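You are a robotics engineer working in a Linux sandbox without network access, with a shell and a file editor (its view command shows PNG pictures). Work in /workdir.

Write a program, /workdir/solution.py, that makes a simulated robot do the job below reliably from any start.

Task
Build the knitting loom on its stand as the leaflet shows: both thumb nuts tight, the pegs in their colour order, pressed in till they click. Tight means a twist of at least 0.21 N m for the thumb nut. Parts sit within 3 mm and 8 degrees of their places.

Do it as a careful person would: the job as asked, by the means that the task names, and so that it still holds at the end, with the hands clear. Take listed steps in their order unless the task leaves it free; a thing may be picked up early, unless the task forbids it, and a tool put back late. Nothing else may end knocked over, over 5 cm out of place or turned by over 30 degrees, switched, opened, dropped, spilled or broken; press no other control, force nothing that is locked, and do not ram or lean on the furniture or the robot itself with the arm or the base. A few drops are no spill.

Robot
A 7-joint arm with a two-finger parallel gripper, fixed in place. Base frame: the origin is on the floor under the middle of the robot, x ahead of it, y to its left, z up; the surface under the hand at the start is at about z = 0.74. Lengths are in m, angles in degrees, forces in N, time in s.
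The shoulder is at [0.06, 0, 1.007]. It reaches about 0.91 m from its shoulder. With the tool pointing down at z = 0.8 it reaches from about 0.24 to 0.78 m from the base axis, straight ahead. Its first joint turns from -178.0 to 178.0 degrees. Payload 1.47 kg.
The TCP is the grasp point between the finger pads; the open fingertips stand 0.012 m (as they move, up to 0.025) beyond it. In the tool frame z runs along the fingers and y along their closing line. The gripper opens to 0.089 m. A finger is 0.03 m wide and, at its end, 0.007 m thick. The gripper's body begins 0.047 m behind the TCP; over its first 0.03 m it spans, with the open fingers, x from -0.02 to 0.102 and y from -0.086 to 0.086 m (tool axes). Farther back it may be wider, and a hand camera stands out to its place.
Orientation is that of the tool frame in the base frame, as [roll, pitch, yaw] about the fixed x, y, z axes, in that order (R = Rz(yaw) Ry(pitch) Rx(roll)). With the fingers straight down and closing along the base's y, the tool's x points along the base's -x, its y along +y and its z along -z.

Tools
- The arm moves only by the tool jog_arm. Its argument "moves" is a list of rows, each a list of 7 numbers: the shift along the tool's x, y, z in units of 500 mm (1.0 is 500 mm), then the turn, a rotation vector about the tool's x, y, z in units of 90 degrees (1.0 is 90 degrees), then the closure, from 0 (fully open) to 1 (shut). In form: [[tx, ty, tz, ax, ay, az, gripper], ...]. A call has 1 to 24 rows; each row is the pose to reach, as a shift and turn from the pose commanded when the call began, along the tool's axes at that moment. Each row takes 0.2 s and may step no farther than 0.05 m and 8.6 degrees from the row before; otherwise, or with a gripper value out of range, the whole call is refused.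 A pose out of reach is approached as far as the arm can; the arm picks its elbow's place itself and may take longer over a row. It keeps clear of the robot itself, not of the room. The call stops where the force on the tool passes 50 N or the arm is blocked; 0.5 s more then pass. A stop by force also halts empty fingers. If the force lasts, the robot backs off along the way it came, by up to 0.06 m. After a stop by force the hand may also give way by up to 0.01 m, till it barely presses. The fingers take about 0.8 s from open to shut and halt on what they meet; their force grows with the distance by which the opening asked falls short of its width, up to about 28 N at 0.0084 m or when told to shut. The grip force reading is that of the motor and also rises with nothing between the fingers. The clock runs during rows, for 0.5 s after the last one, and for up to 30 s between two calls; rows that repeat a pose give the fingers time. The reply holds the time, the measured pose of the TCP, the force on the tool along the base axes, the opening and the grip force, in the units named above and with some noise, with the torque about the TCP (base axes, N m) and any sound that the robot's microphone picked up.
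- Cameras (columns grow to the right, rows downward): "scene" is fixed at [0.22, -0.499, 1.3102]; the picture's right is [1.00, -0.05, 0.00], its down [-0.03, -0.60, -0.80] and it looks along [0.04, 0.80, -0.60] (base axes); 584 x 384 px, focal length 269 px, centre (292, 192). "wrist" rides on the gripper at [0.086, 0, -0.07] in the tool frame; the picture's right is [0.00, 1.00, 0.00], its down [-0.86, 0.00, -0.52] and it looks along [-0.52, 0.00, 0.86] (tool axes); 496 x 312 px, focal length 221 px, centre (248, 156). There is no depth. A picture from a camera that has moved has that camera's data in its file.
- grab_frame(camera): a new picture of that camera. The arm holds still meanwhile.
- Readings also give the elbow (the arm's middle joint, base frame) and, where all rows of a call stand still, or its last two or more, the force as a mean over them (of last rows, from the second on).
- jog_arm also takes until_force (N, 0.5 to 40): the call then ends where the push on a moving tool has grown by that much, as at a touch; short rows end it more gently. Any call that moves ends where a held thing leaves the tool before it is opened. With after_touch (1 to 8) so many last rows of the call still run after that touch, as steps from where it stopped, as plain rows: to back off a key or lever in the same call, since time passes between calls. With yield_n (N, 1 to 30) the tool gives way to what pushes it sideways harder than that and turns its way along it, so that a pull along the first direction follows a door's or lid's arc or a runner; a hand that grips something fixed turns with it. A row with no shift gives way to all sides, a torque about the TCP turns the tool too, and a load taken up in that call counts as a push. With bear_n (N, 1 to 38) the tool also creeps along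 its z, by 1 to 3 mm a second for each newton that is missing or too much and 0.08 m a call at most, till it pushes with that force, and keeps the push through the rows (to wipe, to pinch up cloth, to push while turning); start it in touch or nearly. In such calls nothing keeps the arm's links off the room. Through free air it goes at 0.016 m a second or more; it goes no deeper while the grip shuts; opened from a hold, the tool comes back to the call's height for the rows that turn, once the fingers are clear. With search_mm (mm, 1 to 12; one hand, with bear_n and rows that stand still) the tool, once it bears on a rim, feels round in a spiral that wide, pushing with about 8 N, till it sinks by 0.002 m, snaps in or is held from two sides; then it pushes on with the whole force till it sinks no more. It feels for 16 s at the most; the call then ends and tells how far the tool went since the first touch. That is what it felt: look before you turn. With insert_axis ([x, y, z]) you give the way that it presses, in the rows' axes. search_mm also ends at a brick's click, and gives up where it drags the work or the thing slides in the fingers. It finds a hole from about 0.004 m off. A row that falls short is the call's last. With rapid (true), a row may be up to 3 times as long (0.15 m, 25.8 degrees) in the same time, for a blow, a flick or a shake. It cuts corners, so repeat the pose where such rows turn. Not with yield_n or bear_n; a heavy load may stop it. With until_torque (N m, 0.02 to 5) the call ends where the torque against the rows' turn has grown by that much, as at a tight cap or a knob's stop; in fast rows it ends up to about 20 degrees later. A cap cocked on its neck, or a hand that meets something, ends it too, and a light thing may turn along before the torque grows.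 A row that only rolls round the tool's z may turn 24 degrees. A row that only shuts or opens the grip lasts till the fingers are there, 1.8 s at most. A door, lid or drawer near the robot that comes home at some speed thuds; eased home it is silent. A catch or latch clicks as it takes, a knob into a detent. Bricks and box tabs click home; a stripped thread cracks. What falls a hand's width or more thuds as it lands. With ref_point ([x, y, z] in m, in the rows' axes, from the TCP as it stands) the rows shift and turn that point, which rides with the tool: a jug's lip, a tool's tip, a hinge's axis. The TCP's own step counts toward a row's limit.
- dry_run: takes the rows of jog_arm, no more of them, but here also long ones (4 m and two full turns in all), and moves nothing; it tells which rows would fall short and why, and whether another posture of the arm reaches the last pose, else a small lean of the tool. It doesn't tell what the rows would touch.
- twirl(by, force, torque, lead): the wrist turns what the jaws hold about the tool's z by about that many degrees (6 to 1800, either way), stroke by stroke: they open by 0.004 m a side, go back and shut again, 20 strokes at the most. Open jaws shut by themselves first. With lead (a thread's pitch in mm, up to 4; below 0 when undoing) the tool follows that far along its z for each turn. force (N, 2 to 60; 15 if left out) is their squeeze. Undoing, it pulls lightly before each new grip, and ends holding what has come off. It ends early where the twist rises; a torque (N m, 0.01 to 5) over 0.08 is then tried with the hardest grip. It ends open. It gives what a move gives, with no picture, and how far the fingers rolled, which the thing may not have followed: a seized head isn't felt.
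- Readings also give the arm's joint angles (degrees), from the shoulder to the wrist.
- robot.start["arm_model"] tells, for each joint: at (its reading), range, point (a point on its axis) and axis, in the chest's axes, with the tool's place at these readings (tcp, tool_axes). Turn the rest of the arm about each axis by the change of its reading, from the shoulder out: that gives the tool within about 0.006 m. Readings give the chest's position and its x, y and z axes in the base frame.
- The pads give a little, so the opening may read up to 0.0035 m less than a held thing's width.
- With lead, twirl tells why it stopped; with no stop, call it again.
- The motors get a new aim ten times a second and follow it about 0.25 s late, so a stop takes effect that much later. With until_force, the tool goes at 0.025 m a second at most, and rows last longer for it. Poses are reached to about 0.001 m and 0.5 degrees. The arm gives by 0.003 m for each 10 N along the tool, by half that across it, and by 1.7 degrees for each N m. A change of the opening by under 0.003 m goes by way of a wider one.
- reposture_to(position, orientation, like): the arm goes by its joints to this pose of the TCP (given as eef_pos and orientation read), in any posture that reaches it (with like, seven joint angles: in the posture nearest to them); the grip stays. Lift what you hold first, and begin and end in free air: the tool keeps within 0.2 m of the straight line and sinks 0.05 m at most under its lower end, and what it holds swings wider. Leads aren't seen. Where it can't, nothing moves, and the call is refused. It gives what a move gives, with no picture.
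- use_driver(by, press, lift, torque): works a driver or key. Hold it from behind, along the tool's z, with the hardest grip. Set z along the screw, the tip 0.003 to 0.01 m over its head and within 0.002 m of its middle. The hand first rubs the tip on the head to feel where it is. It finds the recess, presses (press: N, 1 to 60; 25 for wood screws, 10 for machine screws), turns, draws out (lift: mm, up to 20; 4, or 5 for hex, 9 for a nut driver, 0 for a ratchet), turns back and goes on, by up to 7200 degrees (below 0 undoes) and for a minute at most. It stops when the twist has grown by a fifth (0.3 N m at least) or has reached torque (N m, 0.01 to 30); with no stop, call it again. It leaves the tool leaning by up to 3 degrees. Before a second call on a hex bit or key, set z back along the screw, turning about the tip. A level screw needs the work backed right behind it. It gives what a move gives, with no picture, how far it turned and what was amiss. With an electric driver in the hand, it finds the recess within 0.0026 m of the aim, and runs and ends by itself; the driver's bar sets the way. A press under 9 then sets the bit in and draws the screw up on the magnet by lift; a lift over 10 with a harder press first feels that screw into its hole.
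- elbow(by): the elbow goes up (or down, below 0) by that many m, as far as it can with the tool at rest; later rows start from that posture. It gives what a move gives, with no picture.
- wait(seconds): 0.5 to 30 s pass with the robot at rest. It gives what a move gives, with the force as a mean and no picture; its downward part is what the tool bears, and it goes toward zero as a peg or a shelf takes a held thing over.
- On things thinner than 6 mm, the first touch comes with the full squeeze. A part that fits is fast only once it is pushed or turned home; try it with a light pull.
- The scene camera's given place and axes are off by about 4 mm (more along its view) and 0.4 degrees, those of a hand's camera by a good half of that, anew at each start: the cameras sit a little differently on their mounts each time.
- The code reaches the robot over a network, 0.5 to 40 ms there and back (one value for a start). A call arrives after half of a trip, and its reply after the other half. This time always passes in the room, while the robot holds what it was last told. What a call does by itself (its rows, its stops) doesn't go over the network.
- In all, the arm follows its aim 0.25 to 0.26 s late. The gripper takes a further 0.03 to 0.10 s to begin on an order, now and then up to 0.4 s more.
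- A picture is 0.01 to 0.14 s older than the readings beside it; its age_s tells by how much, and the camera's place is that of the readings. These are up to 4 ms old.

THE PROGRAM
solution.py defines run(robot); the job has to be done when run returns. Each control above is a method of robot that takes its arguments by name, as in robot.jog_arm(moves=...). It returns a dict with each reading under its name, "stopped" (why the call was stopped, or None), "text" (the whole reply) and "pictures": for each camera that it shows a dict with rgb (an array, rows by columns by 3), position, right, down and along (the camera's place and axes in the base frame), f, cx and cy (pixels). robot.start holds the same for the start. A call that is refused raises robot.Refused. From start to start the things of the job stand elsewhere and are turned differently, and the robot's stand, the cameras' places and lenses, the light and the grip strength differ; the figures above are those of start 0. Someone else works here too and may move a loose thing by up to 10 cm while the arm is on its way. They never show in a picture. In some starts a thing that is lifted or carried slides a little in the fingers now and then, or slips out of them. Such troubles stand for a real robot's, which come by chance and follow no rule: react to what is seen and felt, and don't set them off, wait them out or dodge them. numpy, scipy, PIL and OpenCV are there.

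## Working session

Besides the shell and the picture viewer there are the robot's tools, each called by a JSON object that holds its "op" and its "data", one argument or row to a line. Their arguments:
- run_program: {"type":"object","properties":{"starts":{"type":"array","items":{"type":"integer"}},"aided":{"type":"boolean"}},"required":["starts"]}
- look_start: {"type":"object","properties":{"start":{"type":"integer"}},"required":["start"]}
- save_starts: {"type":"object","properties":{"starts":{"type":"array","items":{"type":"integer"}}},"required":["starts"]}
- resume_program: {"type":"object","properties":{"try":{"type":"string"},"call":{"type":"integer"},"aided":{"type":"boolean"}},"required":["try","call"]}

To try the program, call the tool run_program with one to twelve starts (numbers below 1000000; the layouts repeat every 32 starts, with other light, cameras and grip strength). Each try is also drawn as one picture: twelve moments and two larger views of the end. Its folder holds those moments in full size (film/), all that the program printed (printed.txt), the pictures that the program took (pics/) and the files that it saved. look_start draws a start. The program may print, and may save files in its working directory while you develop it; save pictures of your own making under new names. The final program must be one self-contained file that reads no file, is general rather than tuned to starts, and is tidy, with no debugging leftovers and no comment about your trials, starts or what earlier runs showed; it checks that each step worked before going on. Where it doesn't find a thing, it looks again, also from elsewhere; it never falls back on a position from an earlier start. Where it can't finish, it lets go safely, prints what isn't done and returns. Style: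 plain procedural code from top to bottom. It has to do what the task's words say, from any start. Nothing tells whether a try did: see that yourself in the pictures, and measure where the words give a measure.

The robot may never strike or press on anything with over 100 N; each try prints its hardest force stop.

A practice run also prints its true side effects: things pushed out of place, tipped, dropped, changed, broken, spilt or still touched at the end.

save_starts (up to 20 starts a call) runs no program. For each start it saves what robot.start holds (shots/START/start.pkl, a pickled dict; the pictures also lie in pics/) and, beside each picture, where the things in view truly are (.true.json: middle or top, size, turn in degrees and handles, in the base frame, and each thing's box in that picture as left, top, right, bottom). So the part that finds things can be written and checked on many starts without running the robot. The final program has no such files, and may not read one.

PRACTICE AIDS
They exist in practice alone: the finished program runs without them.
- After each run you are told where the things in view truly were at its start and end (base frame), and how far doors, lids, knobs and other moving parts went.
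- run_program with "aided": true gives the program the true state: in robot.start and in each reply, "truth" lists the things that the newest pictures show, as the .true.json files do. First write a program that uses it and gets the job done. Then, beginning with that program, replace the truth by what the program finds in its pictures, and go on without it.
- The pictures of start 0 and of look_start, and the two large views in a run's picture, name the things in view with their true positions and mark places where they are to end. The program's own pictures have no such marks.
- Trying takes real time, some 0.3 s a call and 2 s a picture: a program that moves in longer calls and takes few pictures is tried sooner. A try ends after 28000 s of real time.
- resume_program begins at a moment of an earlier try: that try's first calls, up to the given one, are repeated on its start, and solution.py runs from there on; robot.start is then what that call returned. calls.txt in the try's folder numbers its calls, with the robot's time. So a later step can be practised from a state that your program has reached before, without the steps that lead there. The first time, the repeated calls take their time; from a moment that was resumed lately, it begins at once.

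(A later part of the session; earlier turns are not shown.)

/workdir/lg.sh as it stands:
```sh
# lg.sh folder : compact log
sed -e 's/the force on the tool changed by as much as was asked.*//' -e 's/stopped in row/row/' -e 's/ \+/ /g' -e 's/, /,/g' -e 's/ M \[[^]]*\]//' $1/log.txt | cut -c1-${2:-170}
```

{"op": "run_program", "data": {
  "starts": [288,290,291,296,298,301,302,306,307,313,315,318],
  "aided": true
}}

```text
start 288: the program ran to its end; ended at 1820 s after 945 calls; force stops 0; side effects: none; picture: runs/038_start288/film.png
truly, at the start (base frame, m): loom ring middle [0.272, 0.433, 0.756], turned -85.0 degrees; wooden sleeve middle [0.336, 0.201, 0.767], turned 173.0 degrees; wooden sleeve middle [0.587, -0.051, 0.767], turned 71.0 degrees; thumb nut middle [0.387, 0.13, 0.747], turned -67.0 degrees; thumb nut middle [0.426, 0.1, 0.747], turned -153.0 degrees; pink loom peg middle [0.841, 0.2, 0.763], turned -122.0 degrees; teal loom peg middle [0.682, -0.079, 0.763], turned 102.0 degrees; yellow loom peg middle [0.625, -0.006, 0.755], turned 58.0 degrees; pink loom peg middle [0.512, 0.018, 0.763], turned 52.0 degrees; teal loom peg middle [0.755, 0.056, 0.755], turned 123.0 degrees; yellow loom peg middle [0.7, 0.205, 0.755], turned -30.0 degrees; pink loom peg middle [0.454, 0.147, 0.755], turned 139.0 degrees; teal loom peg middle [0.877, 0.113, 0.763], turned -17.0 degrees; yellow loom peg middle [0.477, 0.041, 0.763], turned 146.0 degrees; pink loom peg middle [0.566, 0.107, 0.755], turned -100.0 degrees; teal loom peg middle [0.719, 0.261, 0.763], turned -42.0 degrees
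truly, at the end (base frame, m): loom ring middle [0.558, 0.283, 0.829], turned 135.0 degrees; wooden sleeve middle [0.485, 0.356, 0.794], turned 113.0 degrees; thumb nut middle [0.485, 0.356, 0.843], turned -49.0 degrees; thumb nut middle [0.633, 0.208, 0.843], turned 167.0 degrees; pink loom peg middle [0.586, 0.33, 0.849], turned -105.0 degrees; teal loom peg middle [0.558, 0.228, 0.848], turned 88.0 degrees; yellow loom peg middle [0.586, 0.235, 0.848], turned -156.0 degrees; pink loom peg middle [0.531, 0.235, 0.849], turned 81.0 degrees; teal loom peg middle [0.613, 0.282, 0.848], turned 15.0 degrees; yellow loom peg middle [0.531, 0.33, 0.848], turned 21.0 degrees; pink loom peg middle [0.51, 0.31, 0.849], turned 141.0 degrees; teal loom peg middle [0.504, 0.283, 0.849], turned 12.0 degrees; yellow loom peg middle [0.606, 0.31, 0.848], turned -16.0 degrees; pink loom peg middle [0.606, 0.255, 0.848], turned 8.0 degrees; teal loom peg middle [0.559, 0.338, 0.848], turned -57.0 degrees; yellow loom peg middle [0.511, 0.255, 0.848], turned 126.0 degrees
Mishap: the ring isn't in the grip
Mishap: the peg isn't in the grip
Mishap: the peg isn't in the grip
Mishap: the peg isn't in the grip
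Mishap: the peg isn't in the grip
Mishap: the peg isn't in the grip
Mishap: the peg isn't in the grip
Mishap: a part is no longer where it was
The loom is built.

start 290: the program ran to its end; ended at 1557 s after 739 calls; force stops 0; side effects: none; picture: runs/038_start290/film.png
truly, at the start (base frame, m): loom ring middle [0.231, 0.429, 0.756], turned 146.0 degrees; wooden sleeve middle [0.458, 0.118, 0.776], turned 100.0 degrees; wooden sleeve middle [0.475, 0.03, 0.776], turned -121.0 degrees; thumb nut middle [0.34, 0.107, 0.747], turned -9.0 degrees; thumb nut middle [0.247, 0.201, 0.747], turned -23.0 degrees; pink loom peg middle [0.395, 0.207, 0.755], turned 86.0 degrees; teal loom peg middle [0.745, 0.034, 0.746], turned 134.0 degrees; yellow loom peg middle [0.391, 0.057, 0.763], turned -136.0 degrees; pink loom peg middle [0.626, -0.078, 0.763], turned -99.0 degrees; teal loom peg middle [0.606, 0.17, 0.755], turned 39.0 degrees; yellow loom peg middle [0.672, 0.266, 0.763], turned -14.0 degrees; pink loom peg middle [0.649, -0.017, 0.763], turned 172.0 degrees; teal loom peg middle [0.58, 0.05, 0.755], turned 40.0 degrees; yellow loom peg middle [0.613, 0.322, 0.763], turned -78.0 degrees; pink loom peg middle [0.687, 0.198, 0.755], turned 56.0 degrees; yellow loom peg middle [0.709, 0.025, 0.763], turned 149.0 degrees
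truly, at the end (base frame, m): loom ring middle [0.485, 0.281, 0.829], turned 135.0 degrees; wooden sleeve middle [0.558, 0.207, 0.794], turned -97.0 degrees; thumb nut middle [0.411, 0.356, 0.843], turned -1.0 degrees; thumb nut middle [0.559, 0.207, 0.843], turned -76.0 degrees; pink loom peg middle [0.473, 0.271, 0.773], turned 5.0 degrees; teal loom peg middle [0.606, 0.17, 0.755], turned 39.0 degrees; pink loom peg middle [0.533, 0.254, 0.849], turned 136.0 degrees; yellow loom peg middle [0.628, 0.315, 0.746], turned -112.0 degrees; pink loom peg middle [0.587, 0.346, 0.746], turned -138.0 degrees; loom leaflet middle [0.656, 0.451, 0.873], turned -45.0 degrees; loom stand middle [0.485, 0.281, 0.801], turned -45.0 degrees; loom project board middle [0.451, 0.246, 0.751], turned -45.0 degrees
Mishap: the peg isn't in the grip
Mishap: the peg isn't in the grip
Mishap: the peg isn't in the grip
Mishap: the peg isn't in the grip
Mishap: the peg isn't in the grip
Mishap: the peg isn't in the grip
Mishap: a peg can't be pushed
Mishap: a part is no longer where it was
Mishap: a part is no longer where it was
Mishap: a part is no longer where it was
Stopped: dev time limit
Not done: 2 x pink peg.
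Not done: 4 x teal peg.
Not done: 4 x yellow peg.

start 291: the simulator could not run this start; take another

start 296: the program ran to its end; ended at 1505 s after 732 calls; force stops 0; side effects: none; picture: runs/038_start296/film.png
truly, at the start (base frame, m): loom ring middle [0.271, 0.517, 0.755], turned 24.0 degrees; wooden sleeve middle [0.39, 0.273, 0.776], turned 86.0 degrees; wooden sleeve middle [0.535, 0.125, 0.776], turned -112.0 degrees; thumb nut middle [0.4, 0.184, 0.747], turned -20.0 degrees; thumb nut middle [0.489, 0.102, 0.747], turned 90.0 degrees; pink loom peg middle [0.557, 0.197, 0.755], turned 85.0 degrees; teal loom peg middle [0.459, 0.135, 0.763], turned 92.0 degrees; yellow loom peg middle [0.689, 0.059, 0.755], turned 156.0 degrees; pink loom peg middle [0.79, 0.093, 0.763], turned -153.0 degrees; teal loom peg middle [0.696, -0.014, 0.763], turned 146.0 degrees; yellow loom peg middle [0.554, 0.054, 0.763], turned -44.0 degrees; pink loom peg middle [0.763, 0.114, 0.763], turned -55.0 degrees; teal loom peg middle [0.746, 0.029, 0.763], turned 116.0 degrees; yellow loom peg middle [0.616, 0.038, 0.755], turned -103.0 degrees; pink loom peg middle [0.763, 0.313, 0.763], turned 149.0 degrees; teal loom peg middle [0.782, 0.147, 0.754], turned 26.0 degrees
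truly, at the end (base frame, m): loom ring middle [0.558, 0.352, 0.829], turned -45.0 degrees; wooden sleeve middle [0.484, 0.426, 0.794], turned -81.0 degrees; thumb nut middle [0.484, 0.427, 0.843], turned -28.0 degrees; thumb nut middle [0.632, 0.278, 0.843], turned 142.0 degrees; pink loom peg middle [0.531, 0.304, 0.849], turned 117.0 degrees; teal loom peg middle [0.503, 0.352, 0.848], turned 152.0 degrees; yellow loom peg middle [0.511, 0.325, 0.848], turned 121.0 degrees; pink loom peg middle [0.586, 0.4, 0.848], turned -139.0 degrees; teal loom peg middle [0.613, 0.352, 0.848], turned -138.0 degrees; yellow loom peg middle [0.53, 0.4, 0.848], turned 157.0 degrees; pink loom peg middle [0.606, 0.324, 0.849], turned 5.0 degrees; teal loom peg middle [0.558, 0.297, 0.848], turned 102.0 degrees; yellow loom peg middle [0.586, 0.304, 0.848], turned -63.0 degrees; pink loom peg middle [0.51, 0.379, 0.848], turned 172.0 degrees; teal loom peg middle [0.558, 0.407, 0.848], turned 46.0 degrees; yellow loom peg middle [0.553, 0.346, 0.773], turned 52.0 degrees
Mishap: the peg isn't in the grip
Mishap: the peg isn't in the grip
Mishap: the peg isn't in the grip
Mishap: the peg isn't in the grip
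Mishap: the peg isn't in the grip
Mishap: a part is no longer where it was
Mishap: there is no way to grip a yellow peg
Stopped: dev no way
Not done: 1 x yellow peg.

start 298: the program ran to its end; ended at 1813 s after 984 calls; force stops 0; side effects: none; picture: runs/038_start298/film.png
truly, at the start (base frame, m): loom ring middle [0.268, 0.629, 0.756], turned 66.0 degrees; wooden sleeve middle [0.397, 0.431, 0.776], turned -60.0 degrees; wooden sleeve middle [0.767, 0.194, 0.767], turned -94.0 degrees; thumb nut middle [0.376, 0.544, 0.756], turned 47.0 degrees; thumb nut middle [0.747, 0.424, 0.756], turned -53.0 degrees; pink loom peg middle [0.548, 0.214, 0.75], turned 131.0 degrees; teal loom peg middle [0.586, 0.245, 0.755], turned -146.0 degrees; yellow loom peg middle [0.453, 0.453, 0.755], turned -42.0 degrees; pink loom peg middle [0.74, 0.228, 0.763], turned -65.0 degrees; teal loom peg middle [0.483, 0.267, 0.763], turned -32.0 degrees; yellow loom peg middle [0.862, 0.35, 0.763], turned -48.0 degrees; pink loom peg middle [0.344, 0.414, 0.763], turned 58.0 degrees; teal loom peg middle [0.623, 0.173, 0.755], turned 52.0 degrees; yellow loom peg middle [0.839, 0.298, 0.763], turned -13.0 degrees; pink loom peg middle [0.707, 0.181, 0.763], turned 151.0 degrees; teal loom peg middle [0.653, 0.382, 0.763], turned 112.0 degrees
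truly, at the end (base frame, m): loom ring middle [0.556, 0.494, 0.829], turned 135.0 degrees; wooden sleeve middle [0.629, 0.42, 0.794], turned -82.0 degrees; wooden sleeve middle [0.482, 0.569, 0.794], turned -97.0 degrees; thumb nut middle [0.482, 0.569, 0.843], turned 10.0 degrees; thumb nut middle [0.629, 0.419, 0.843], turned -91.0 degrees; pink loom peg middle [0.604, 0.466, 0.848], turned 144.0 degrees; teal loom peg middle [0.557, 0.549, 0.848], turned 75.0 degrees; yellow loom peg middle [0.509, 0.467, 0.849], turned 127.0 degrees; pink loom peg middle [0.584, 0.542, 0.849], turned -146.0 degrees; teal loom peg middle [0.556, 0.439, 0.848], turned -25.0 degrees; yellow loom peg middle [0.584, 0.446, 0.848], turned 43.0 degrees; pink loom peg middle [0.528, 0.447, 0.849], turned 44.0 degrees; teal loom peg middle [0.501, 0.495, 0.849], turned 135.0 degrees; pink loom peg middle [0.509, 0.522, 0.848], turned 175.0 degrees; teal loom peg middle [0.612, 0.494, 0.849], turned -144.0 degrees; yellow loom peg middle [0.53, 0.543, 0.849], turned 163.0 degrees
Mishap: the peg isn't in the grip
Mishap: the peg isn't in the grip
Mishap: the peg isn't in the grip
Mishap: a part is no longer where it was
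Mishap: the peg isn't in the grip
Mishap: the peg isn't in the grip
Mishap: the peg isn't in the grip
Mishap: there is no way to grip a yellow peg
Stopped: dev no way
Not done: 1 x yellow peg.

start 301: the program ran to its end; ended at 1185 s after 552 calls; force stops 0; side effects: none; picture: runs/038_start301/film.png
truly, at the start (base frame, m): loom ring middle [0.277, 0.457, 0.756], turned -131.0 degrees; wooden sleeve middle [0.31, 0.29, 0.749], turned -44.0 degrees; wooden sleeve middle [0.539, 0.122, 0.776], turned -92.0 degrees; thumb nut middle [0.399, 0.231, 0.751], turned 154.0 degrees; thumb nut middle [0.726, 0.091, 0.756], turned -62.0 degrees; pink loom peg middle [0.733, 0.023, 0.763], turned 26.0 degrees; teal loom peg middle [0.683, 0.017, 0.746], turned -51.0 degrees; pink loom peg middle [0.477, 0.104, 0.763], turned -129.0 degrees; teal loom peg middle [0.606, 0.094, 0.755], turned -138.0 degrees; yellow loom peg middle [0.77, 0.308, 0.763], turned -48.0 degrees; pink loom peg middle [0.816, 0.122, 0.763], turned -3.0 degrees; teal loom peg middle [0.744, 0.193, 0.762], turned 131.0 degrees; yellow loom peg middle [0.614, 0.436, 0.763], turned -100.0 degrees; pink loom peg middle [0.779, 0.252, 0.754], turned 168.0 degrees; teal loom peg middle [0.457, 0.19, 0.754], turned -105.0 degrees; yellow loom peg middle [0.864, 0.225, 0.763], turned 69.0 degrees
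truly, at the end (base frame, m): loom ring middle [0.556, 0.351, 0.829], turned 135.0 degrees; wooden sleeve middle [0.63, 0.278, 0.794], turned -35.0 degrees; wooden sleeve middle [0.481, 0.426, 0.794], turned -68.0 degrees; thumb nut middle [0.63, 0.278, 0.843], turned 120.0 degrees; thumb nut middle [0.48, 0.425, 0.843], turned -1.0 degrees; pink loom peg middle [0.612, 0.289, 0.773], turned -172.0 degrees; teal loom peg middle [0.683, 0.017, 0.746], turned -51.0 degrees; yellow loom peg middle [0.763, 0.062, 0.763], turned -51.0 degrees; pink loom peg middle [0.604, 0.324, 0.849], turned -115.0 degrees; teal loom peg middle [0.607, 0.093, 0.755], turned -138.0 degrees; yellow loom peg middle [0.77, 0.308, 0.763], turned -48.0 degrees; pink loom peg middle [0.529, 0.304, 0.849], turned 28.0 degrees; teal loom peg middle [0.744, 0.193, 0.762], turned 134.0 degrees; yellow loom peg middle [0.614, 0.436, 0.763], turned -100.0 degrees; pink loom peg middle [0.584, 0.399, 0.849], turned 119.0 degrees; teal loom peg middle [0.457, 0.19, 0.754], turned -105.0 degrees
Mishap: the ring isn't in the grip
Mishap: the nut can't be put there in this grip
Mishap: the peg isn't in the grip
Mishap: the peg isn't in the grip
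Mishap: a part is no longer where it was
Mishap: there is no way to grip a pink peg
Stopped: dev no way
Not done: 1 x pink peg.
Not done: 4 x teal peg.
Not done: 4 x yellow peg.

start 302: the program ran to its end; ended at 1698 s after 840 calls; force stops 1, the hardest at 51 N; side effects: none; picture: runs/038_start302/film.png
truly, at the start (base frame, m): loom ring middle [0.117, 0.628, 0.756], turned 176.0 degrees; wooden sleeve middle [0.321, 0.218, 0.767], turned 24.0 degrees; wooden sleeve middle [0.223, 0.395, 0.776], turned 30.0 degrees; thumb nut middle [0.218, 0.331, 0.747], turned 7.0 degrees; thumb nut middle [0.141, 0.417, 0.751], turned -38.0 degrees; pink loom peg middle [0.405, 0.222, 0.755], turned -141.0 degrees; teal loom peg middle [0.608, 0.344, 0.754], turned 137.0 degrees; yellow loom peg middle [0.36, 0.2, 0.763], turned 127.0 degrees; pink loom peg middle [0.258, 0.369, 0.755], turned 86.0 degrees; teal loom peg middle [0.558, 0.118, 0.763], turned -125.0 degrees; yellow loom peg middle [0.485, 0.138, 0.755], turned 148.0 degrees; pink loom peg middle [0.395, 0.151, 0.763], turned 100.0 degrees; teal loom peg middle [0.569, 0.169, 0.763], turned 155.0 degrees; yellow loom peg middle [0.27, 0.422, 0.755], turned -71.0 degrees; pink loom peg middle [0.504, 0.103, 0.763], turned -129.0 degrees; teal loom peg middle [0.498, 0.28, 0.761], turned -98.0 degrees
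truly, at the end (base frame, m): loom ring middle [0.397, 0.429, 0.829], turned 133.0 degrees; wooden sleeve middle [0.325, 0.505, 0.794], turned 51.0 degrees; thumb nut middle [0.469, 0.352, 0.843], turned -18.0 degrees; thumb nut middle [0.325, 0.505, 0.843], turned 144.0 degrees; pink loom peg middle [0.426, 0.476, 0.848], turned 150.0 degrees; teal loom peg middle [0.392, 0.376, 0.773], turned 51.0 degrees; yellow loom peg middle [0.333, 0.17, 0.745], turned 152.0 degrees; pink loom peg middle [0.369, 0.383, 0.849], turned 87.0 degrees; teal loom peg middle [0.342, 0.431, 0.849], turned -66.0 degrees; yellow loom peg middle [0.557, -0.04, 0.746], turned 76.0 degrees; pink loom peg middle [0.444, 0.4, 0.849], turned 116.0 degrees; teal loom peg middle [0.396, 0.374, 0.849], turned 168.0 degrees; yellow loom peg middle [0.289, 0.359, 0.755], turned 102.0 degrees; pink loom peg middle [0.35, 0.458, 0.849], turned -86.0 degrees; teal loom peg middle [0.498, 0.249, 0.755], turned 1.0 degrees; loom stand middle [0.397, 0.429, 0.801], turned -47.0 degrees
Mishap: a part is no longer where it was
Mishap: the peg isn't in the grip
Mishap: the peg isn't in the grip
Mishap: a part is no longer where it was
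Mishap: a part is no longer where it was
Mishap: the fingers were stopped on the way to a peg
Mishap: a part is no longer where it was
Mishap: the fingers were stopped on the way to a peg
Mishap: a part is no longer where it was
Mishap: the fingers were stopped on the way to a peg
Mishap: a part is no longer where it was
Mishap: a part is no longer where it was
Mishap: a part is no longer where it was
Mishap: the fingers were stopped on the way to a peg
Mishap: a part is no longer where it was
Stopped: dev trouble limit
Not done: 2 x teal peg.
Not done: 4 x yellow peg.

start 306: the program ran to its end; ended at 1571 s after 719 calls; force stops 1, the hardest at 62 N; side effects: none; picture: runs/038_start306/film.png
truly, at the start (base frame, m): loom ring middle [0.297, 0.458, 0.756], turned -153.0 degrees; wooden sleeve middle [0.499, 0.098, 0.749], turned 137.0 degrees; wooden sleeve middle [0.735, -0.048, 0.767], turned 56.0 degrees; thumb nut middle [0.436, 0.217, 0.756], turned -135.0 degrees; thumb nut middle [0.534, 0.059, 0.747], turned -179.0 degrees; pink loom peg middle [0.759, 0.036, 0.763], turned -114.0 degrees; teal loom peg middle [0.647, 0.028, 0.755], turned -167.0 degrees; yellow loom peg middle [0.583, 0.177, 0.755], turned -94.0 degrees; pink loom peg middle [0.678, 0.009, 0.755], turned 66.0 degrees; teal loom peg middle [0.596, 0.033, 0.763], turned -110.0 degrees; yellow loom peg middle [0.582, 0.123, 0.755], turned -5.0 degrees; pink loom peg middle [0.774, 0.089, 0.755], turned -122.0 degrees; teal loom peg middle [0.668, -0.048, 0.763], turned 7.0 degrees; yellow loom peg middle [0.872, 0.083, 0.763], turned 103.0 degrees; pink loom peg middle [0.851, 0.235, 0.763], turned -161.0 degrees; teal loom peg middle [0.814, 0.262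, 0.763], turned -54.0 degrees
truly, at the end (base frame, m): loom ring middle [0.477, 0.425, 0.829], turned 125.0 degrees; wooden sleeve middle [0.537, 0.339, 0.794], turned 117.0 degrees; thumb nut middle [0.536, 0.339, 0.843], turned -173.0 degrees; yellow loom peg middle [0.583, 0.177, 0.755], turned -94.0 degrees; pink loom peg middle [0.555, 0.38, 0.773], turned -6.0 degrees; yellow loom peg middle [0.582, 0.123, 0.755], turned -6.0 degrees; pink loom peg middle [0.613, 0.482, 0.746], turned -131.0 degrees; pink loom peg middle [0.665, 0.43, 0.746], turned -97.0 degrees; teal loom peg middle [0.814, 0.262, 0.763], turned -54.0 degrees; loom stand middle [0.476, 0.425, 0.801], turned -55.0 degrees; loom leaflet middle [0.765, 0.488, 0.873], turned -45.0 degrees; loom project board middle [0.557, 0.281, 0.751], turned -45.0 degrees
Mishap: the peg isn't in the grip
Mishap: there is no free way for the arm
Mishap: there is no free way for the arm
Mishap: the peg isn't in the grip
Mishap: a part is no longer where it was
Mishap: the stand can't be made out
Mishap: the peg isn't in the grip
Mishap: the peg isn't in the grip
Mishap: the peg isn't in the grip
Mishap: the arm was stopped on its way
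Mishap: a peg can't be pushed
Mishap: there is no way to grip a pink peg
Stopped: dev no way
Not done: 2 x pink peg.
Not done: 4 x teal peg.
Not done: 4 x yellow peg.

start 307: the program ran to its end; ended at 1241 s after 587 calls; force stops 0; side effects: none; picture: runs/038_start307/film.png
truly, at the start (base frame, m): loom ring middle [0.24, 0.647, 0.754], turned -73.0 degrees; wooden sleeve middle [0.513, 0.296, 0.776], turned -55.0 degrees; wooden sleeve middle [0.352, 0.482, 0.776], turned 62.0 degrees; thumb nut middle [0.288, 0.395, 0.747], turned 51.0 degrees; thumb nut middle [0.583, 0.166, 0.756], turned 50.0 degrees; teal loom peg middle [0.408, 0.38, 0.755], turned -151.0 degrees; yellow loom peg middle [0.815, 0.257, 0.763], turned -90.0 degrees; pink loom peg middle [0.532, 0.267, 0.755], turned 32.0 degrees; teal loom peg middle [0.624, 0.333, 0.755], turned 143.0 degrees; pink loom peg middle [0.721, 0.187, 0.763], turned 174.0 degrees; teal loom peg middle [0.516, 0.199, 0.755], turned 149.0 degrees; yellow loom peg middle [0.381, 0.315, 0.746], turned 48.0 degrees; pink loom peg middle [0.779, 0.267, 0.763], turned -45.0 degrees; teal loom peg middle [0.409, 0.236, 0.763], turned 30.0 degrees; yellow loom peg middle [0.59, 0.1, 0.763], turned 127.0 degrees
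truly, at the end (base frame, m): loom ring middle [0.522, 0.458, 0.829], turned -45.0 degrees; wooden sleeve middle [0.596, 0.384, 0.794], turned -53.0 degrees; wooden sleeve middle [0.447, 0.533, 0.794], turned 57.0 degrees; thumb nut middle [0.448, 0.533, 0.843], turned 41.0 degrees; thumb nut middle [0.596, 0.384, 0.843], turned 10.0 degrees; pink loom peg middle [0.57, 0.431, 0.849], turned -12.0 degrees; teal loom peg middle [0.522, 0.403, 0.848], turned -119.0 degrees; yellow loom peg middle [0.815, 0.257, 0.763], turned -90.0 degrees; pink loom peg middle [0.474, 0.486, 0.848], turned -108.0 degrees; teal loom peg middle [0.577, 0.459, 0.848], turned 123.0 degrees; yellow loom peg middle [0.816, 0.355, 0.746], turned 112.0 degrees; pink loom peg middle [0.495, 0.411, 0.848], turned -157.0 degrees; teal loom peg middle [0.573, 0.441, 0.773], turned 54.0 degrees; yellow loom peg middle [0.381, 0.315, 0.746], turned 48.0 degrees; pink loom peg middle [0.549, 0.506, 0.848], turned -30.0 degrees; teal loom peg middle [0.467, 0.459, 0.849], turned 75.0 degrees
Mishap: the arm was stopped on its way
Mishap: the peg isn't in the grip
Mishap: the peg isn't in the grip
Mishap: there is no way to grip a teal peg
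Stopped: dev no way
Not done: 1 x teal peg.
Not done: 4 x yellow peg.

start 313: the program ran to its end; ended at 1139 s after 510 calls; force stops 0; side effects: none; picture: runs/038_start313/film.png
truly, at the start (base frame, m): loom ring middle [0.605, 0.373, 0.756], turned -87.0 degrees; wooden sleeve middle [0.415, -0.025, 0.749], turned 90.0 degrees; wooden sleeve middle [0.591, -0.238, 0.749], turned 173.0 degrees; thumb nut middle [0.44, 0.229, 0.753], turned 97.0 degrees; thumb nut middle [0.473, -0.166, 0.756], turned -1.0 degrees; pink loom peg middle [0.463, 0.009, 0.755], turned -157.0 degrees; teal loom peg middle [0.716, -0.266, 0.746], turned -92.0 degrees; yellow loom peg middle [0.425, -0.165, 0.763], turned 58.0 degrees; pink loom peg middle [0.438, 0.048, 0.763], turned -13.0 degrees; teal loom peg middle [0.472, -0.105, 0.755], turned -83.0 degrees; pink loom peg middle [0.557, -0.262, 0.763], turned 86.0 degrees; teal loom peg middle [0.681, -0.24, 0.763], turned -47.0 degrees; yellow loom peg middle [0.534, -0.027, 0.755], turned 180.0 degrees; pink loom peg middle [0.75, -0.002, 0.763], turned 81.0 degrees; teal loom peg middle [0.423, 0.124, 0.763], turned -112.0 degrees; yellow loom peg middle [0.624, -0.04, 0.763], turned -168.0 degrees
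truly, at the end (base frame, m): loom ring middle [0.643, 0.105, 0.829], turned -90.0 degrees; wooden sleeve middle [0.642, 0.209, 0.794], turned 38.0 degrees; wooden sleeve middle [0.643, 0.0, 0.794], turned 68.0 degrees; thumb nut middle [0.642, 0.209, 0.843], turned -152.0 degrees; thumb nut middle [0.643, -0.001, 0.843], turned -3.0 degrees; pink loom peg middle [0.701, 0.089, 0.773], turned -158.0 degrees; teal loom peg middle [0.716, -0.266, 0.746], turned -92.0 degrees; yellow loom peg middle [0.425, -0.165, 0.763], turned 58.0 degrees; pink loom peg middle [0.697, 0.12, 0.849], turned -4.0 degrees; teal loom peg middle [0.473, -0.105, 0.755], turned -83.0 degrees; yellow loom peg middle [0.773, -0.172, 0.763], turned -87.0 degrees; pink loom peg middle [0.629, 0.158, 0.849], turned 131.0 degrees; teal loom peg middle [0.681, -0.24, 0.763], turned -47.0 degrees; yellow loom peg middle [0.534, -0.028, 0.755], turned 180.0 degrees; pink loom peg middle [0.659, 0.052, 0.849], turned 142.0 degrees; teal loom peg middle [0.423, 0.124, 0.763], turned -112.0 degrees
Mishap: the peg isn't in the grip
Mishap: the peg isn't in the grip
Mishap: the peg isn't in the grip
Mishap: the peg isn't in the grip
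Mishap: there is no way to grip a pink peg
Stopped: dev no way
Not done: 1 x pink peg.
Not done: 4 x teal peg.
Not done: 4 x yellow peg.

start 315: the program ran to its end; ended at 1953 s after 1030 calls; force stops 0; side effects: none; picture: runs/038_start315/film.png
truly, at the start (base frame, m): loom ring middle [0.345, 0.51, 0.756], turned 82.0 degrees; wooden sleeve middle [0.478, 0.235, 0.776], turned 56.0 degrees; wooden sleeve middle [0.488, 0.11, 0.749], turned -46.0 degrees; thumb nut middle [0.561, 0.083, 0.756], turned -23.0 degrees; thumb nut middle [0.399, 0.217, 0.747], turned -58.0 degrees; pink loom peg middle [0.587, 0.166, 0.755], turned 43.0 degrees; teal loom peg middle [0.677, -0.029, 0.754], turned -46.0 degrees; yellow loom peg middle [0.791, 0.227, 0.755], turned 47.0 degrees; pink loom peg middle [0.48, 0.156, 0.753], turned -52.0 degrees; teal loom peg middle [0.623, -0.032, 0.746], turned -114.0 degrees; yellow loom peg middle [0.438, 0.17, 0.763], turned 133.0 degrees; pink loom peg middle [0.639, 0.13, 0.755], turned 15.0 degrees; teal loom peg middle [0.834, 0.04, 0.763], turned 14.0 degrees; yellow loom peg middle [0.543, 0.145, 0.755], turned 129.0 degrees; pink loom peg middle [0.901, 0.187, 0.746], turned -150.0 degrees; teal loom peg middle [0.699, 0.163, 0.755], turned 43.0 degrees
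truly, at the end (base frame, m): loom ring middle [0.593, 0.319, 0.829], turned -45.0 degrees; wooden sleeve middle [0.518, 0.392, 0.794], turned 67.0 degrees; thumb nut middle [0.667, 0.244, 0.843], turned -44.0 degrees; thumb nut middle [0.518, 0.392, 0.843], turned -78.0 degrees; pink loom peg middle [0.565, 0.271, 0.848], turned 0.0 degrees; teal loom peg middle [0.677, -0.029, 0.754], turned -46.0 degrees; yellow loom peg middle [0.791, 0.228, 0.755], turned 47.0 degrees; pink loom peg middle [0.621, 0.367, 0.849], turned 15.0 degrees; pink loom peg middle [0.546, 0.347, 0.849], turned -90.0 degrees; teal loom peg middle [0.834, 0.04, 0.763], turned 14.0 degrees; pink loom peg middle [0.561, 0.393, 0.773], turned -132.0 degrees; teal loom peg middle [0.7, 0.163, 0.755], turned 43.0 degrees; loom stand middle [0.593, 0.318, 0.801], turned -45.0 degrees; loom project board middle [0.557, 0.282, 0.751], turned -45.0 degrees; loom leaflet middle [0.721, 0.509, 0.873], turned -45.0 degrees
Mishap: the peg isn't in the grip
Mishap: a part is no longer where it was
Mishap: the peg isn't in the grip
Mishap: the peg isn't in the grip
Mishap: the peg isn't in the grip
Mishap: a part is no longer where it was
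Mishap: there is no way to grip a pink peg
Mishap: a part is no longer where it was
Mishap: there is no way to grip a pink peg
Stopped: dev no way
Not done: 1 x pink peg.
Not done: 4 x teal peg.
Not done: 4 x yellow peg.

start 318: the program ran to its end; ended at 1365 s after 664 calls; force stops 0; side effects: none; picture: runs/038_start318/film.png
truly, at the start (base frame, m): loom ring middle [0.163, 0.596, 0.756], turned -8.0 degrees; wooden sleeve middle [0.164, 0.362, 0.767], turned -15.0 degrees; wooden sleeve middle [0.479, 0.103, 0.776], turned -127.0 degrees; thumb nut middle [0.535, 0.457, 0.747], turned 98.0 degrees; thumb nut middle [0.607, 0.387, 0.747], turned 153.0 degrees; pink loom peg middle [0.667, 0.346, 0.763], turned 125.0 degrees; teal loom peg middle [0.564, 0.205, 0.755], turned 56.0 degrees; yellow loom peg middle [0.576, 0.108, 0.763], turned -55.0 degrees; pink loom peg middle [0.306, 0.243, 0.763], turned 146.0 degrees; teal loom peg middle [0.432, 0.235, 0.755], turned 41.0 degrees; yellow loom peg middle [0.452, 0.132, 0.755], turned 78.0 degrees; pink loom peg middle [0.401, 0.215, 0.755], turned 41.0 degrees; teal loom peg middle [0.706, 0.188, 0.763], turned -53.0 degrees; yellow loom peg middle [0.636, 0.118, 0.763], turned 143.0 degrees; pink loom peg middle [0.686, 0.262, 0.754], turned 159.0 degrees; teal loom peg middle [0.627, 0.161, 0.763], turned 84.0 degrees
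truly, at the end (base frame, m): loom ring middle [0.416, 0.423, 0.829], turned -45.0 degrees; wooden sleeve middle [0.49, 0.348, 0.794], turned -46.0 degrees; wooden sleeve middle [0.343, 0.498, 0.794], turned -83.0 degrees; thumb nut middle [0.342, 0.498, 0.843], turned -124.0 degrees; thumb nut middle [0.49, 0.349, 0.843], turned -83.0 degrees; pink loom peg middle [0.464, 0.396, 0.849], turned 143.0 degrees; teal loom peg middle [0.425, 0.434, 0.773], turned 72.0 degrees; yellow loom peg middle [0.576, 0.108, 0.763], turned -55.0 degrees; pink loom peg middle [0.369, 0.451, 0.848], turned 161.0 degrees; teal loom peg middle [0.417, 0.369, 0.849], turned 156.0 degrees; yellow loom peg middle [0.452, 0.132, 0.755], turned 78.0 degrees; pink loom peg middle [0.389, 0.376, 0.848], turned -45.0 degrees; teal loom peg middle [0.362, 0.423, 0.848], turned 7.0 degrees; yellow loom peg middle [0.636, 0.118, 0.763], turned 143.0 degrees; pink loom peg middle [0.444, 0.471, 0.848], turned -121.0 degrees; teal loom peg middle [0.472, 0.424, 0.849], turned -141.0 degrees
Mishap: the peg isn't in the grip
Mishap: the peg isn't in the grip
Mishap: the peg isn't in the grip
Mishap: there is no way to grip a teal peg
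Stopped: dev no way
Not done: 1 x teal peg.
Not done: 4 x yellow peg.
```

```bash
cd /workdir; for n in 306 302; do echo == $n; sh lg.sh runs/038_start$n 170 | awk '/INJECT/{f=1} f' | grep -E "INJECT|TROUBLE|MOVE|PUSH|pushed|NOWAY|gone|refused|jogged|blocked| stand " | grep -v "hover stand" ; done; grep -n -i "force on the tool passed\|50 N\|stopped" runs/038_start306/calls.txt | head -5; head -c 600 runs/038_start306/calls.txt
```

```text
== 306
725s c297 a56 INJECT ppeg(0.018,0.124,0.158 t1 az131)
729s c302 a57 TROUBLE the peg isn't in the grip
744s c312 a59 MOVE ppeg(0.291,0.017,0.016 t85 az-166) lean 90 w 47 open 57 -> ppeg(-0.220,-0.050,0.016 t90 az-172) rest 357 real 1176
753s c313 a59 TROUBLE there is no free way for the arm
753s c313 a59 MOVE ppeg(0.291,0.017,0.016 t85 az-166) lean 90 w 47 open 57 -> ppeg(-0.220,-0.050,0.016 t90 az-172) rest 373 real 1192
763s c314 a59 TROUBLE there is no free way for the arm
763s c314 a59 MOVE ppeg(0.281,-0.107,0.016 t88 az21) lean -70 w 11 open 19 -> ppeg(-0.220,-0.050,0.016 t90 az98) rest 329 real 1220
816s c345 a63 MOVE ppeg(-0.220,-0.050,0.016 t89 az98) lean -60 w 14 open 24 -> ppeg(-0.013,0.103,0.109 t0 az-23) built 129 real 1278
836s c355 a64 INJECT ppeg(-0.084,0.129,0.159 t28 az85)
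842s c360 a65 TROUBLE the peg isn't in the grip
869s c381 a69 MOVE ppeg(0.291,0.017,0.016 t85 az-166) lean 70 w 11 open 19 -> ppeg(-0.220,-0.050,0.016 t90 az-82) rest 339 real 1359
920s c409 a73 MOVE ppeg(-0.220,-0.050,0.016 t89 az-82) lean 45 w 14 open 24 -> ppeg(-0.051,0.036,0.109 t0 az-23) built 132 real 1416
952s c428 a75 PUSH ppeg(-0.075,0.041,0.034 t83 az115) [-16.71 16.71 0. ] 38 real 1921
995s c437 a76 pushed [-0.2 1. 1. ] F [-1.2,0.8,-0.2] w 0.0
1024s c457 a80 MOVE ppeg(-0.084,0.052,0.034 t89 az84) lean 90 w 47 open 57 -> ppeg(-0.220,-0.050,0.016 t90 az-172) rest 352 real 2080
1045s c462 a81 gone ppeg(-0.084,0.052,0.034 t89 az84) 0.20 0.71
1045s c462 a81 TROUBLE a part is no longer where it was
1075s c481 a85 MOVE ppeg(-0.108,0.058,0.118 t179 az126) lean -150 w 11 open 24 -> ppeg(-0.220,-0.050,0.016 t90 az8) rest 327 real 2233
1121s c505 a89 MOVE ppeg(-0.210,-0.039,0.016 t88 az-175) lean -45 w 14 open 24 -> ppeg(-0.012,0.103,0.109 t0 az-23) built 129 real 2306
1148s c523 a93 stand [-12.83 20.57 -0. ] 0.31 0.39 0.57
1156s c530 a95 stand [-15.15 20.87 -0. ] -0.85 0.49 0.51
1162s c537 a97 stand [-19.19 20.45 -0. ] -3.38 0.71 0.43
1162s c538 a97 TROUBLE the stand can't be made out
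1163s c540 a97 refused [ 34. -4. -2. 129. 34. 21. -35.] [ 62. 7. -2. 160. 4. -31. -1.]
1178s c544 a97 jogged [-0.9 1. 0.1] F [-0.9,0.2,-0.2] w 14.3 stops so far: 1,the hardest at 62 N
1194s c557 a100 MOVE ppeg(-0.260,-0.069,0.033 t0 az40) lean 0 w 14 open 24 -> ppeg(-0.085,0.114,0.109 t0 az-19) built 67 real 2435
1210s c567 a101 INJECT ppeg(-0.180,0.052,0.159 t0 az-60)
1214s c572 a102 TROUBLE the peg isn't in the grip
1229s c581 a104 gone ppeg(0.009,0.174,0.007 t84 az-134) 0.25 0.96
1251s c597 a108 MOVE ppeg(-0.090,-0.114,0.016 t89 az-82) lean -45 w 14 open 24 -> ppeg(-0.085,0.114,0.109 t0 az-19) built 143 real 2560
1272s c607 a109 INJECT ppeg(-0.070,0.094,0.171 t5 az19)
1277s c612 a110 TROUBLE the peg isn't in the grip
1301s c629 a114 MOVE ppeg(-0.199,0.068,0.112 t3 az-101) lean 0 w 14 open 24 -> ppeg(-0.085,0.114,0.109 t0 az-19) built 90 real 2641
1316s c639 a115 INJECT ppeg(-0.085,0.115,0.164 t0 az-119)
1321s c644 a116 TROUBLE the peg isn't in the grip
1351s c660 a120 PUSH ppeg(0.004,0.181,0.007 t86 az-155) [-45.3 0. 0. ] 8 real 2943
1400s c674 a121 pushed [ 1.6 -0.5 -0. ] F [0.1,0.2,-0.2] w 0.0 stops so far: 1,the hardest at 62 N
1411s c683 a123 PUSH ppeg(-0.099,0.181,0.008 t92 az7) [-96.31 -12. 0. ] 45 real 3121
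1441s c686 a123 TROUBLE the arm was stopped on its way
1441s c686 a123 PUSH ppeg(-0.099,0.181,0.008 t92 az7) [-95.08 -11.84 0. ] 45 real 3264
1483s c703 a126 TROUBLE a peg can't be pushed
1483s c703 a126 NOWAY ppeg(-0.062,0.079,0.034 t86 az-56) ppeg(-0.099,0.181,0.008 t81 az4) 571s
1539s c718 a130 TROUBLE there is no way to grip a pink peg
1539s c718 a130 NOWAY ppeg(-0.026,0.181,0.007 t84 az-142) ppeg(-0.070,0.073,0.032 t85 az-50) 216s
== 302
1012s c477 a78 INJECT tpeg(0.177,0.066,0.198 t0 az23)
1017s c482 a79 TROUBLE the peg isn't in the grip
1034s c493 a81 MOVE tpeg(0.244,0.131,0.015 t90 az93) lean -110 w 11 open 24 -> tpeg(-0.200,-0.070,0.016 t90 az125) rest 306 real 1648
1080s c520 a85 MOVE tpeg(-0.201,-0.070,0.016 t88 az125) lean -60 w 14 open 24 -> tpeg(0.042,0.012,0.109 t0 az-33) built 145 real 1712
1102s c533 a86 INJECT tpeg(0.018,0.004,0.193 t9 az132)
1107s c538 a87 TROUBLE the peg isn't in the grip
1122s c549 a89 MOVE tpeg(0.168,0.063,0.016 t82 az177) lean 90 w 14 open 24 -> tpeg(-0.200,-0.070,0.016 t90 az-55) rest 338 real 1803
1166s c574 a93 MOVE tpeg(-0.198,-0.068,0.015 t88 az-55) lean 30 w 14 open 24 -> tpeg(0.042,0.012,0.109 t0 az-33) built 121 real 1873
1204s c599 a95 PUSH tpeg(0.208,0.016,0.016 t89 az-167) [-53.95 -0. 0. ] 0 real 2038
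1238s c611 a96 pushed [ 22.7 -22.5 0.6] F [-0.4,0.3,0.9] w 6.6 row 8: 
1247s c620 a98 PUSH tpeg(0.055,0.005,0.034 t81 az-153) [-38.47 -38.47 0. ] 38 real 2392
1293s c630 a99 pushed [ 1.1 -0.2 0.4] F [-0.2,-0.2,-0.8] w 0.0
1302s c638 a101 MOVE tpeg(0.039,0.000,0.033 t84 az-167) lean 90 w 47 open 52 -> tpeg(-0.200,-0.070,0.016 t90 az-145) rest 453 real 2502
1321s c644 a102 gone tpeg(0.039,0.000,0.033 t84 az-167) 0.18 0.93
1321s c644 a102 TROUBLE a part is no longer where it was
1335s c654 a104 gone ypeg(-0.050,-0.054,0.016 t85 az-116) 0.00 1.87
1364s c671 a108 PUSH tpeg(0.201,0.009,0.015 t86 az-152) [113.58 -0. 0. ] 0 real 2726
1386s c675 a109 gone ypeg(0.170,-0.147,0.024 t0 az131) 0.04 0.93
1386s c675 a109 TROUBLE a part is no longer where it was
1407s c689 a113 MOVE tpeg(0.078,-0.001,0.049 t24 az-159) lean 15 w 14 open 24 -> tpeg(0.042,0.089,0.109 t0 az-33) built 135 real 2838
1421s c694 a114 blocked F [-1.5,-0.2,1.8] w 24.5 stops so far: 1,the hardest at 51 N row 1: 
1422s c695 a114 TROUBLE the fingers were stopped on the way to a peg
1453s c715 a120 MOVE tpeg(-0.006,0.006,0.106 t1 az-148) lean 0 w 14 open 24 -> tpeg(0.042,0.089,0.109 t0 az-33) built 88 real 2992
1465s c719 a121 TROUBLE a part is no longer where it was
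1482s c732 a125 MOVE tpeg(0.067,0.005,0.111 t20 az-25) lean 0 w 14 open 24 -> tpeg(0.042,0.089,0.109 t0 az-33) built 80 real 3088
1495s c737 a126 blocked F [-0.3,0.0,0.6] w 24.0 stops so far: 1,the hardest at 51 N row 2: 
1496s c738 a126 TROUBLE the fingers were stopped on the way to a peg
1503s c745 a128 MOVE tpeg(-0.006,0.006,0.119 t170 az114) lean -135 w 11 open 19 -> tpeg(-0.200,-0.070,0.016 t90 az125) rest 358 real 3180
1520s c749 a129 TROUBLE a part is no longer where it was
1537s c762 a133 MOVE tpeg(0.069,0.007,0.111 t19 az-47) lean 0 w 14 open 24 -> tpeg(0.042,0.089,0.109 t0 az-33) built 87 real 3268
1551s c767 a134 blocked F [-0.3,-0.1,1.4] w 24.2 stops so far: 1,the hardest at 51 N row 2: 
1552s c768 a134 TROUBLE the fingers were stopped on the way to a peg
1559s c775 a136 MOVE tpeg(-0.006,0.006,0.119 t168 az114) lean -135 w 11 open 19 -> tpeg(-0.200,-0.070,0.016 t90 az125) rest 355 real 3349
1576s c780 a137 TROUBLE a part is no longer where it was
1594s c793 a141 MOVE tpeg(0.069,0.007,0.111 t19 az-49) lean 0 w 14 open 24 -> tpeg(0.042,0.089,0.109 t0 az-33) built 93 real 3437
1606s c797 a142 TROUBLE a part is no longer where it was
1613s c804 a144 MOVE tpeg(-0.006,0.006,0.119 t169 az123) lean -150 w 11 open 19 -> tpeg(-0.200,-0.070,0.016 t90 az125) rest 368 real 3530
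1638s c809 a145 TROUBLE a part is no longer where it was
1654s c822 a149 MOVE tpeg(0.069,0.007,0.111 t19 az-43) lean 0 w 14 open 24 -> tpeg(0.042,0.089,0.109 t0 az-33) built 89 real 3592
1668s c827 a150 blocked F [1.3,0.0,0.8] w 23.9 stops so far: 1,the hardest at 51 N row 2: 
1668s c828 a150 TROUBLE the fingers were stopped on the way to a peg
1675s c835 a152 MOVE tpeg(-0.006,0.005,0.119 t170 az124) lean -150 w 11 open 19 -> tpeg(-0.200,-0.070,0.016 t90 az125) rest 372 real 3661
1696s c839 a153 TROUBLE a part is no longer where it was
1 1.8 s jog_arm
2 4.2 s reposture_to
3 5.2 s wait
4 5.2 s grab_frame
5 6.5 s reposture_to
6 7.5 s wait
7 7.5 s grab_frame
8 8.6 s reposture_to
9 9.6 s wait
10 9.6 s grab_frame
11 11.0 s reposture_to
12 12.0 s wait
13 12.0 s grab_frame
14 15.5 s reposture_to
15 16.5 s wait
16 16.5 s grab_frame
17 17.9 s reposture_to
18 18.9 s wait
19 19.0 s grab_frame
20 21.0 s reposture_to
21 22.0 s wait
22 22.0 s grab_frame
23 24.0 s reposture_to
24 25.0 s wait
25 25.0 s grab_frame
26 27.0 s reposture_to
27 28.0 s wait
28 28.0 s grab_frame
29 29.9 s reposture_to
30 31.8 s reposture_to
31 32.8 s wait
32 32.8 s
```

```bash
cd /workdir && sh lg.sh runs/038_start306 150 | awk '$1+0>=1075 && $1+0<=1150'; sed -n '505,520p' runs/038_start306/calls.txt | tr '\n' ';'; cat t24.py; python3 t24.py runs/038_start306 0.8 3 81 84 85 86 90 92
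```

```text
1075s c481 a85 search 0 5 17
1075s c481 a85 MOVE ppeg(-0.108,0.058,0.118 t179 az126) lean -150 w 11 open 24 -> ppeg(-0.220,-0.050,0.016 t90 az8) rest 327 real 2233
1094s c486 a86 confirm ppeg(-0.108,0.058,0.118 t179 az126) [-0.13 -2.94 0. ] 0.02 0.82 0.68
1098s c489 a86 at [-0.1 -0.6 -0. ] F [1.0,0.0,0.5] w 23.7 stops so far: 1,the hardest at 62 N
1100s c490 a86 shut [-0.1 -0.6 0.1] F [0.6,-0.2,-0.4] w 14.1 stops so far: 1,the hardest at 62 N
1107s c494 a87 held (0.65 0.71 0.93) [3.87 0.33 1.91] 1.03
1112s c496 a87 lower [ 0.2 0.2 -1. ] d=-0.9 F [0.2,-0.2,0.4] w 13.5 stops so far: 1,the hardest at 62 N row 9: 
1113s c497 a87 open F [-0.3,0.3,-0.6] w 22.6 stops so far: 1,the hardest at 62 N
1121s c505 a89 search 0 2 17
1121s c505 a89 MOVE ppeg(-0.210,-0.039,0.016 t88 az-175) lean -45 w 14 open 24 -> ppeg(-0.012,0.103,0.109 t0 az-23) built 129 real 2306
1131s c509 a90 confirm ppeg(-0.210,-0.039,0.016 t88 az-175) [ 0.04 -0.08 0. ] 0.46 0.93 0.98
1135s c511 a90 at [-0.3 0.1 0.4] F [-1.7,-0.3,-1.1] w 24.1 stops so far: 1,the hardest at 62 N
1136s c512 a90 shut [-0.3 0.1 0.4] F [0.3,1.1,0.5] w 14.3 stops so far: 1,the hardest at 62 N
1142s c517 a91 held (0.90 0.94 1.04) [0.76 0.11 0.4 ] 0.94
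1142s c517 a91 hover stand 18.09 0.68 0.10
1148s c523 a93 stand [-12.83 20.57 -0. ] 0.31 0.39 0.57
505 1121.2 s grab_frame;506 1125.0 s jog_arm;507 1129.8 s reposture_to;508 1130.8 s wait;509 1130.8 s grab_frame;510 1133.8 s jog_arm;511 1135.1 s jog_arm;512 1136.2 s jog_arm;513 1137.3 s jog_arm;514 1139.0 s reposture_to;515 1140.9 s reposture_to;516 1141.9 s wait;517 1141.9 s grab_frame;518 1144.2 s reposture_to;519 1145.2 s wait;520 1145.2 s grab_frame;# t24.py folder scale cols a.. : tiles pictures
from dev import *
f=sys.argv[1]; ims=[]
for a in sys.argv[4:]:
    im=bgr(L(f'{f}/a{int(a):02d}.pkl')['c']['rgb']); cv2.putText(im,a,(4,16),0,.6,(0,0,255),2); ims.append(im)
tile(ims,int(sys.argv[3]),s=float(sys.argv[2]))
```

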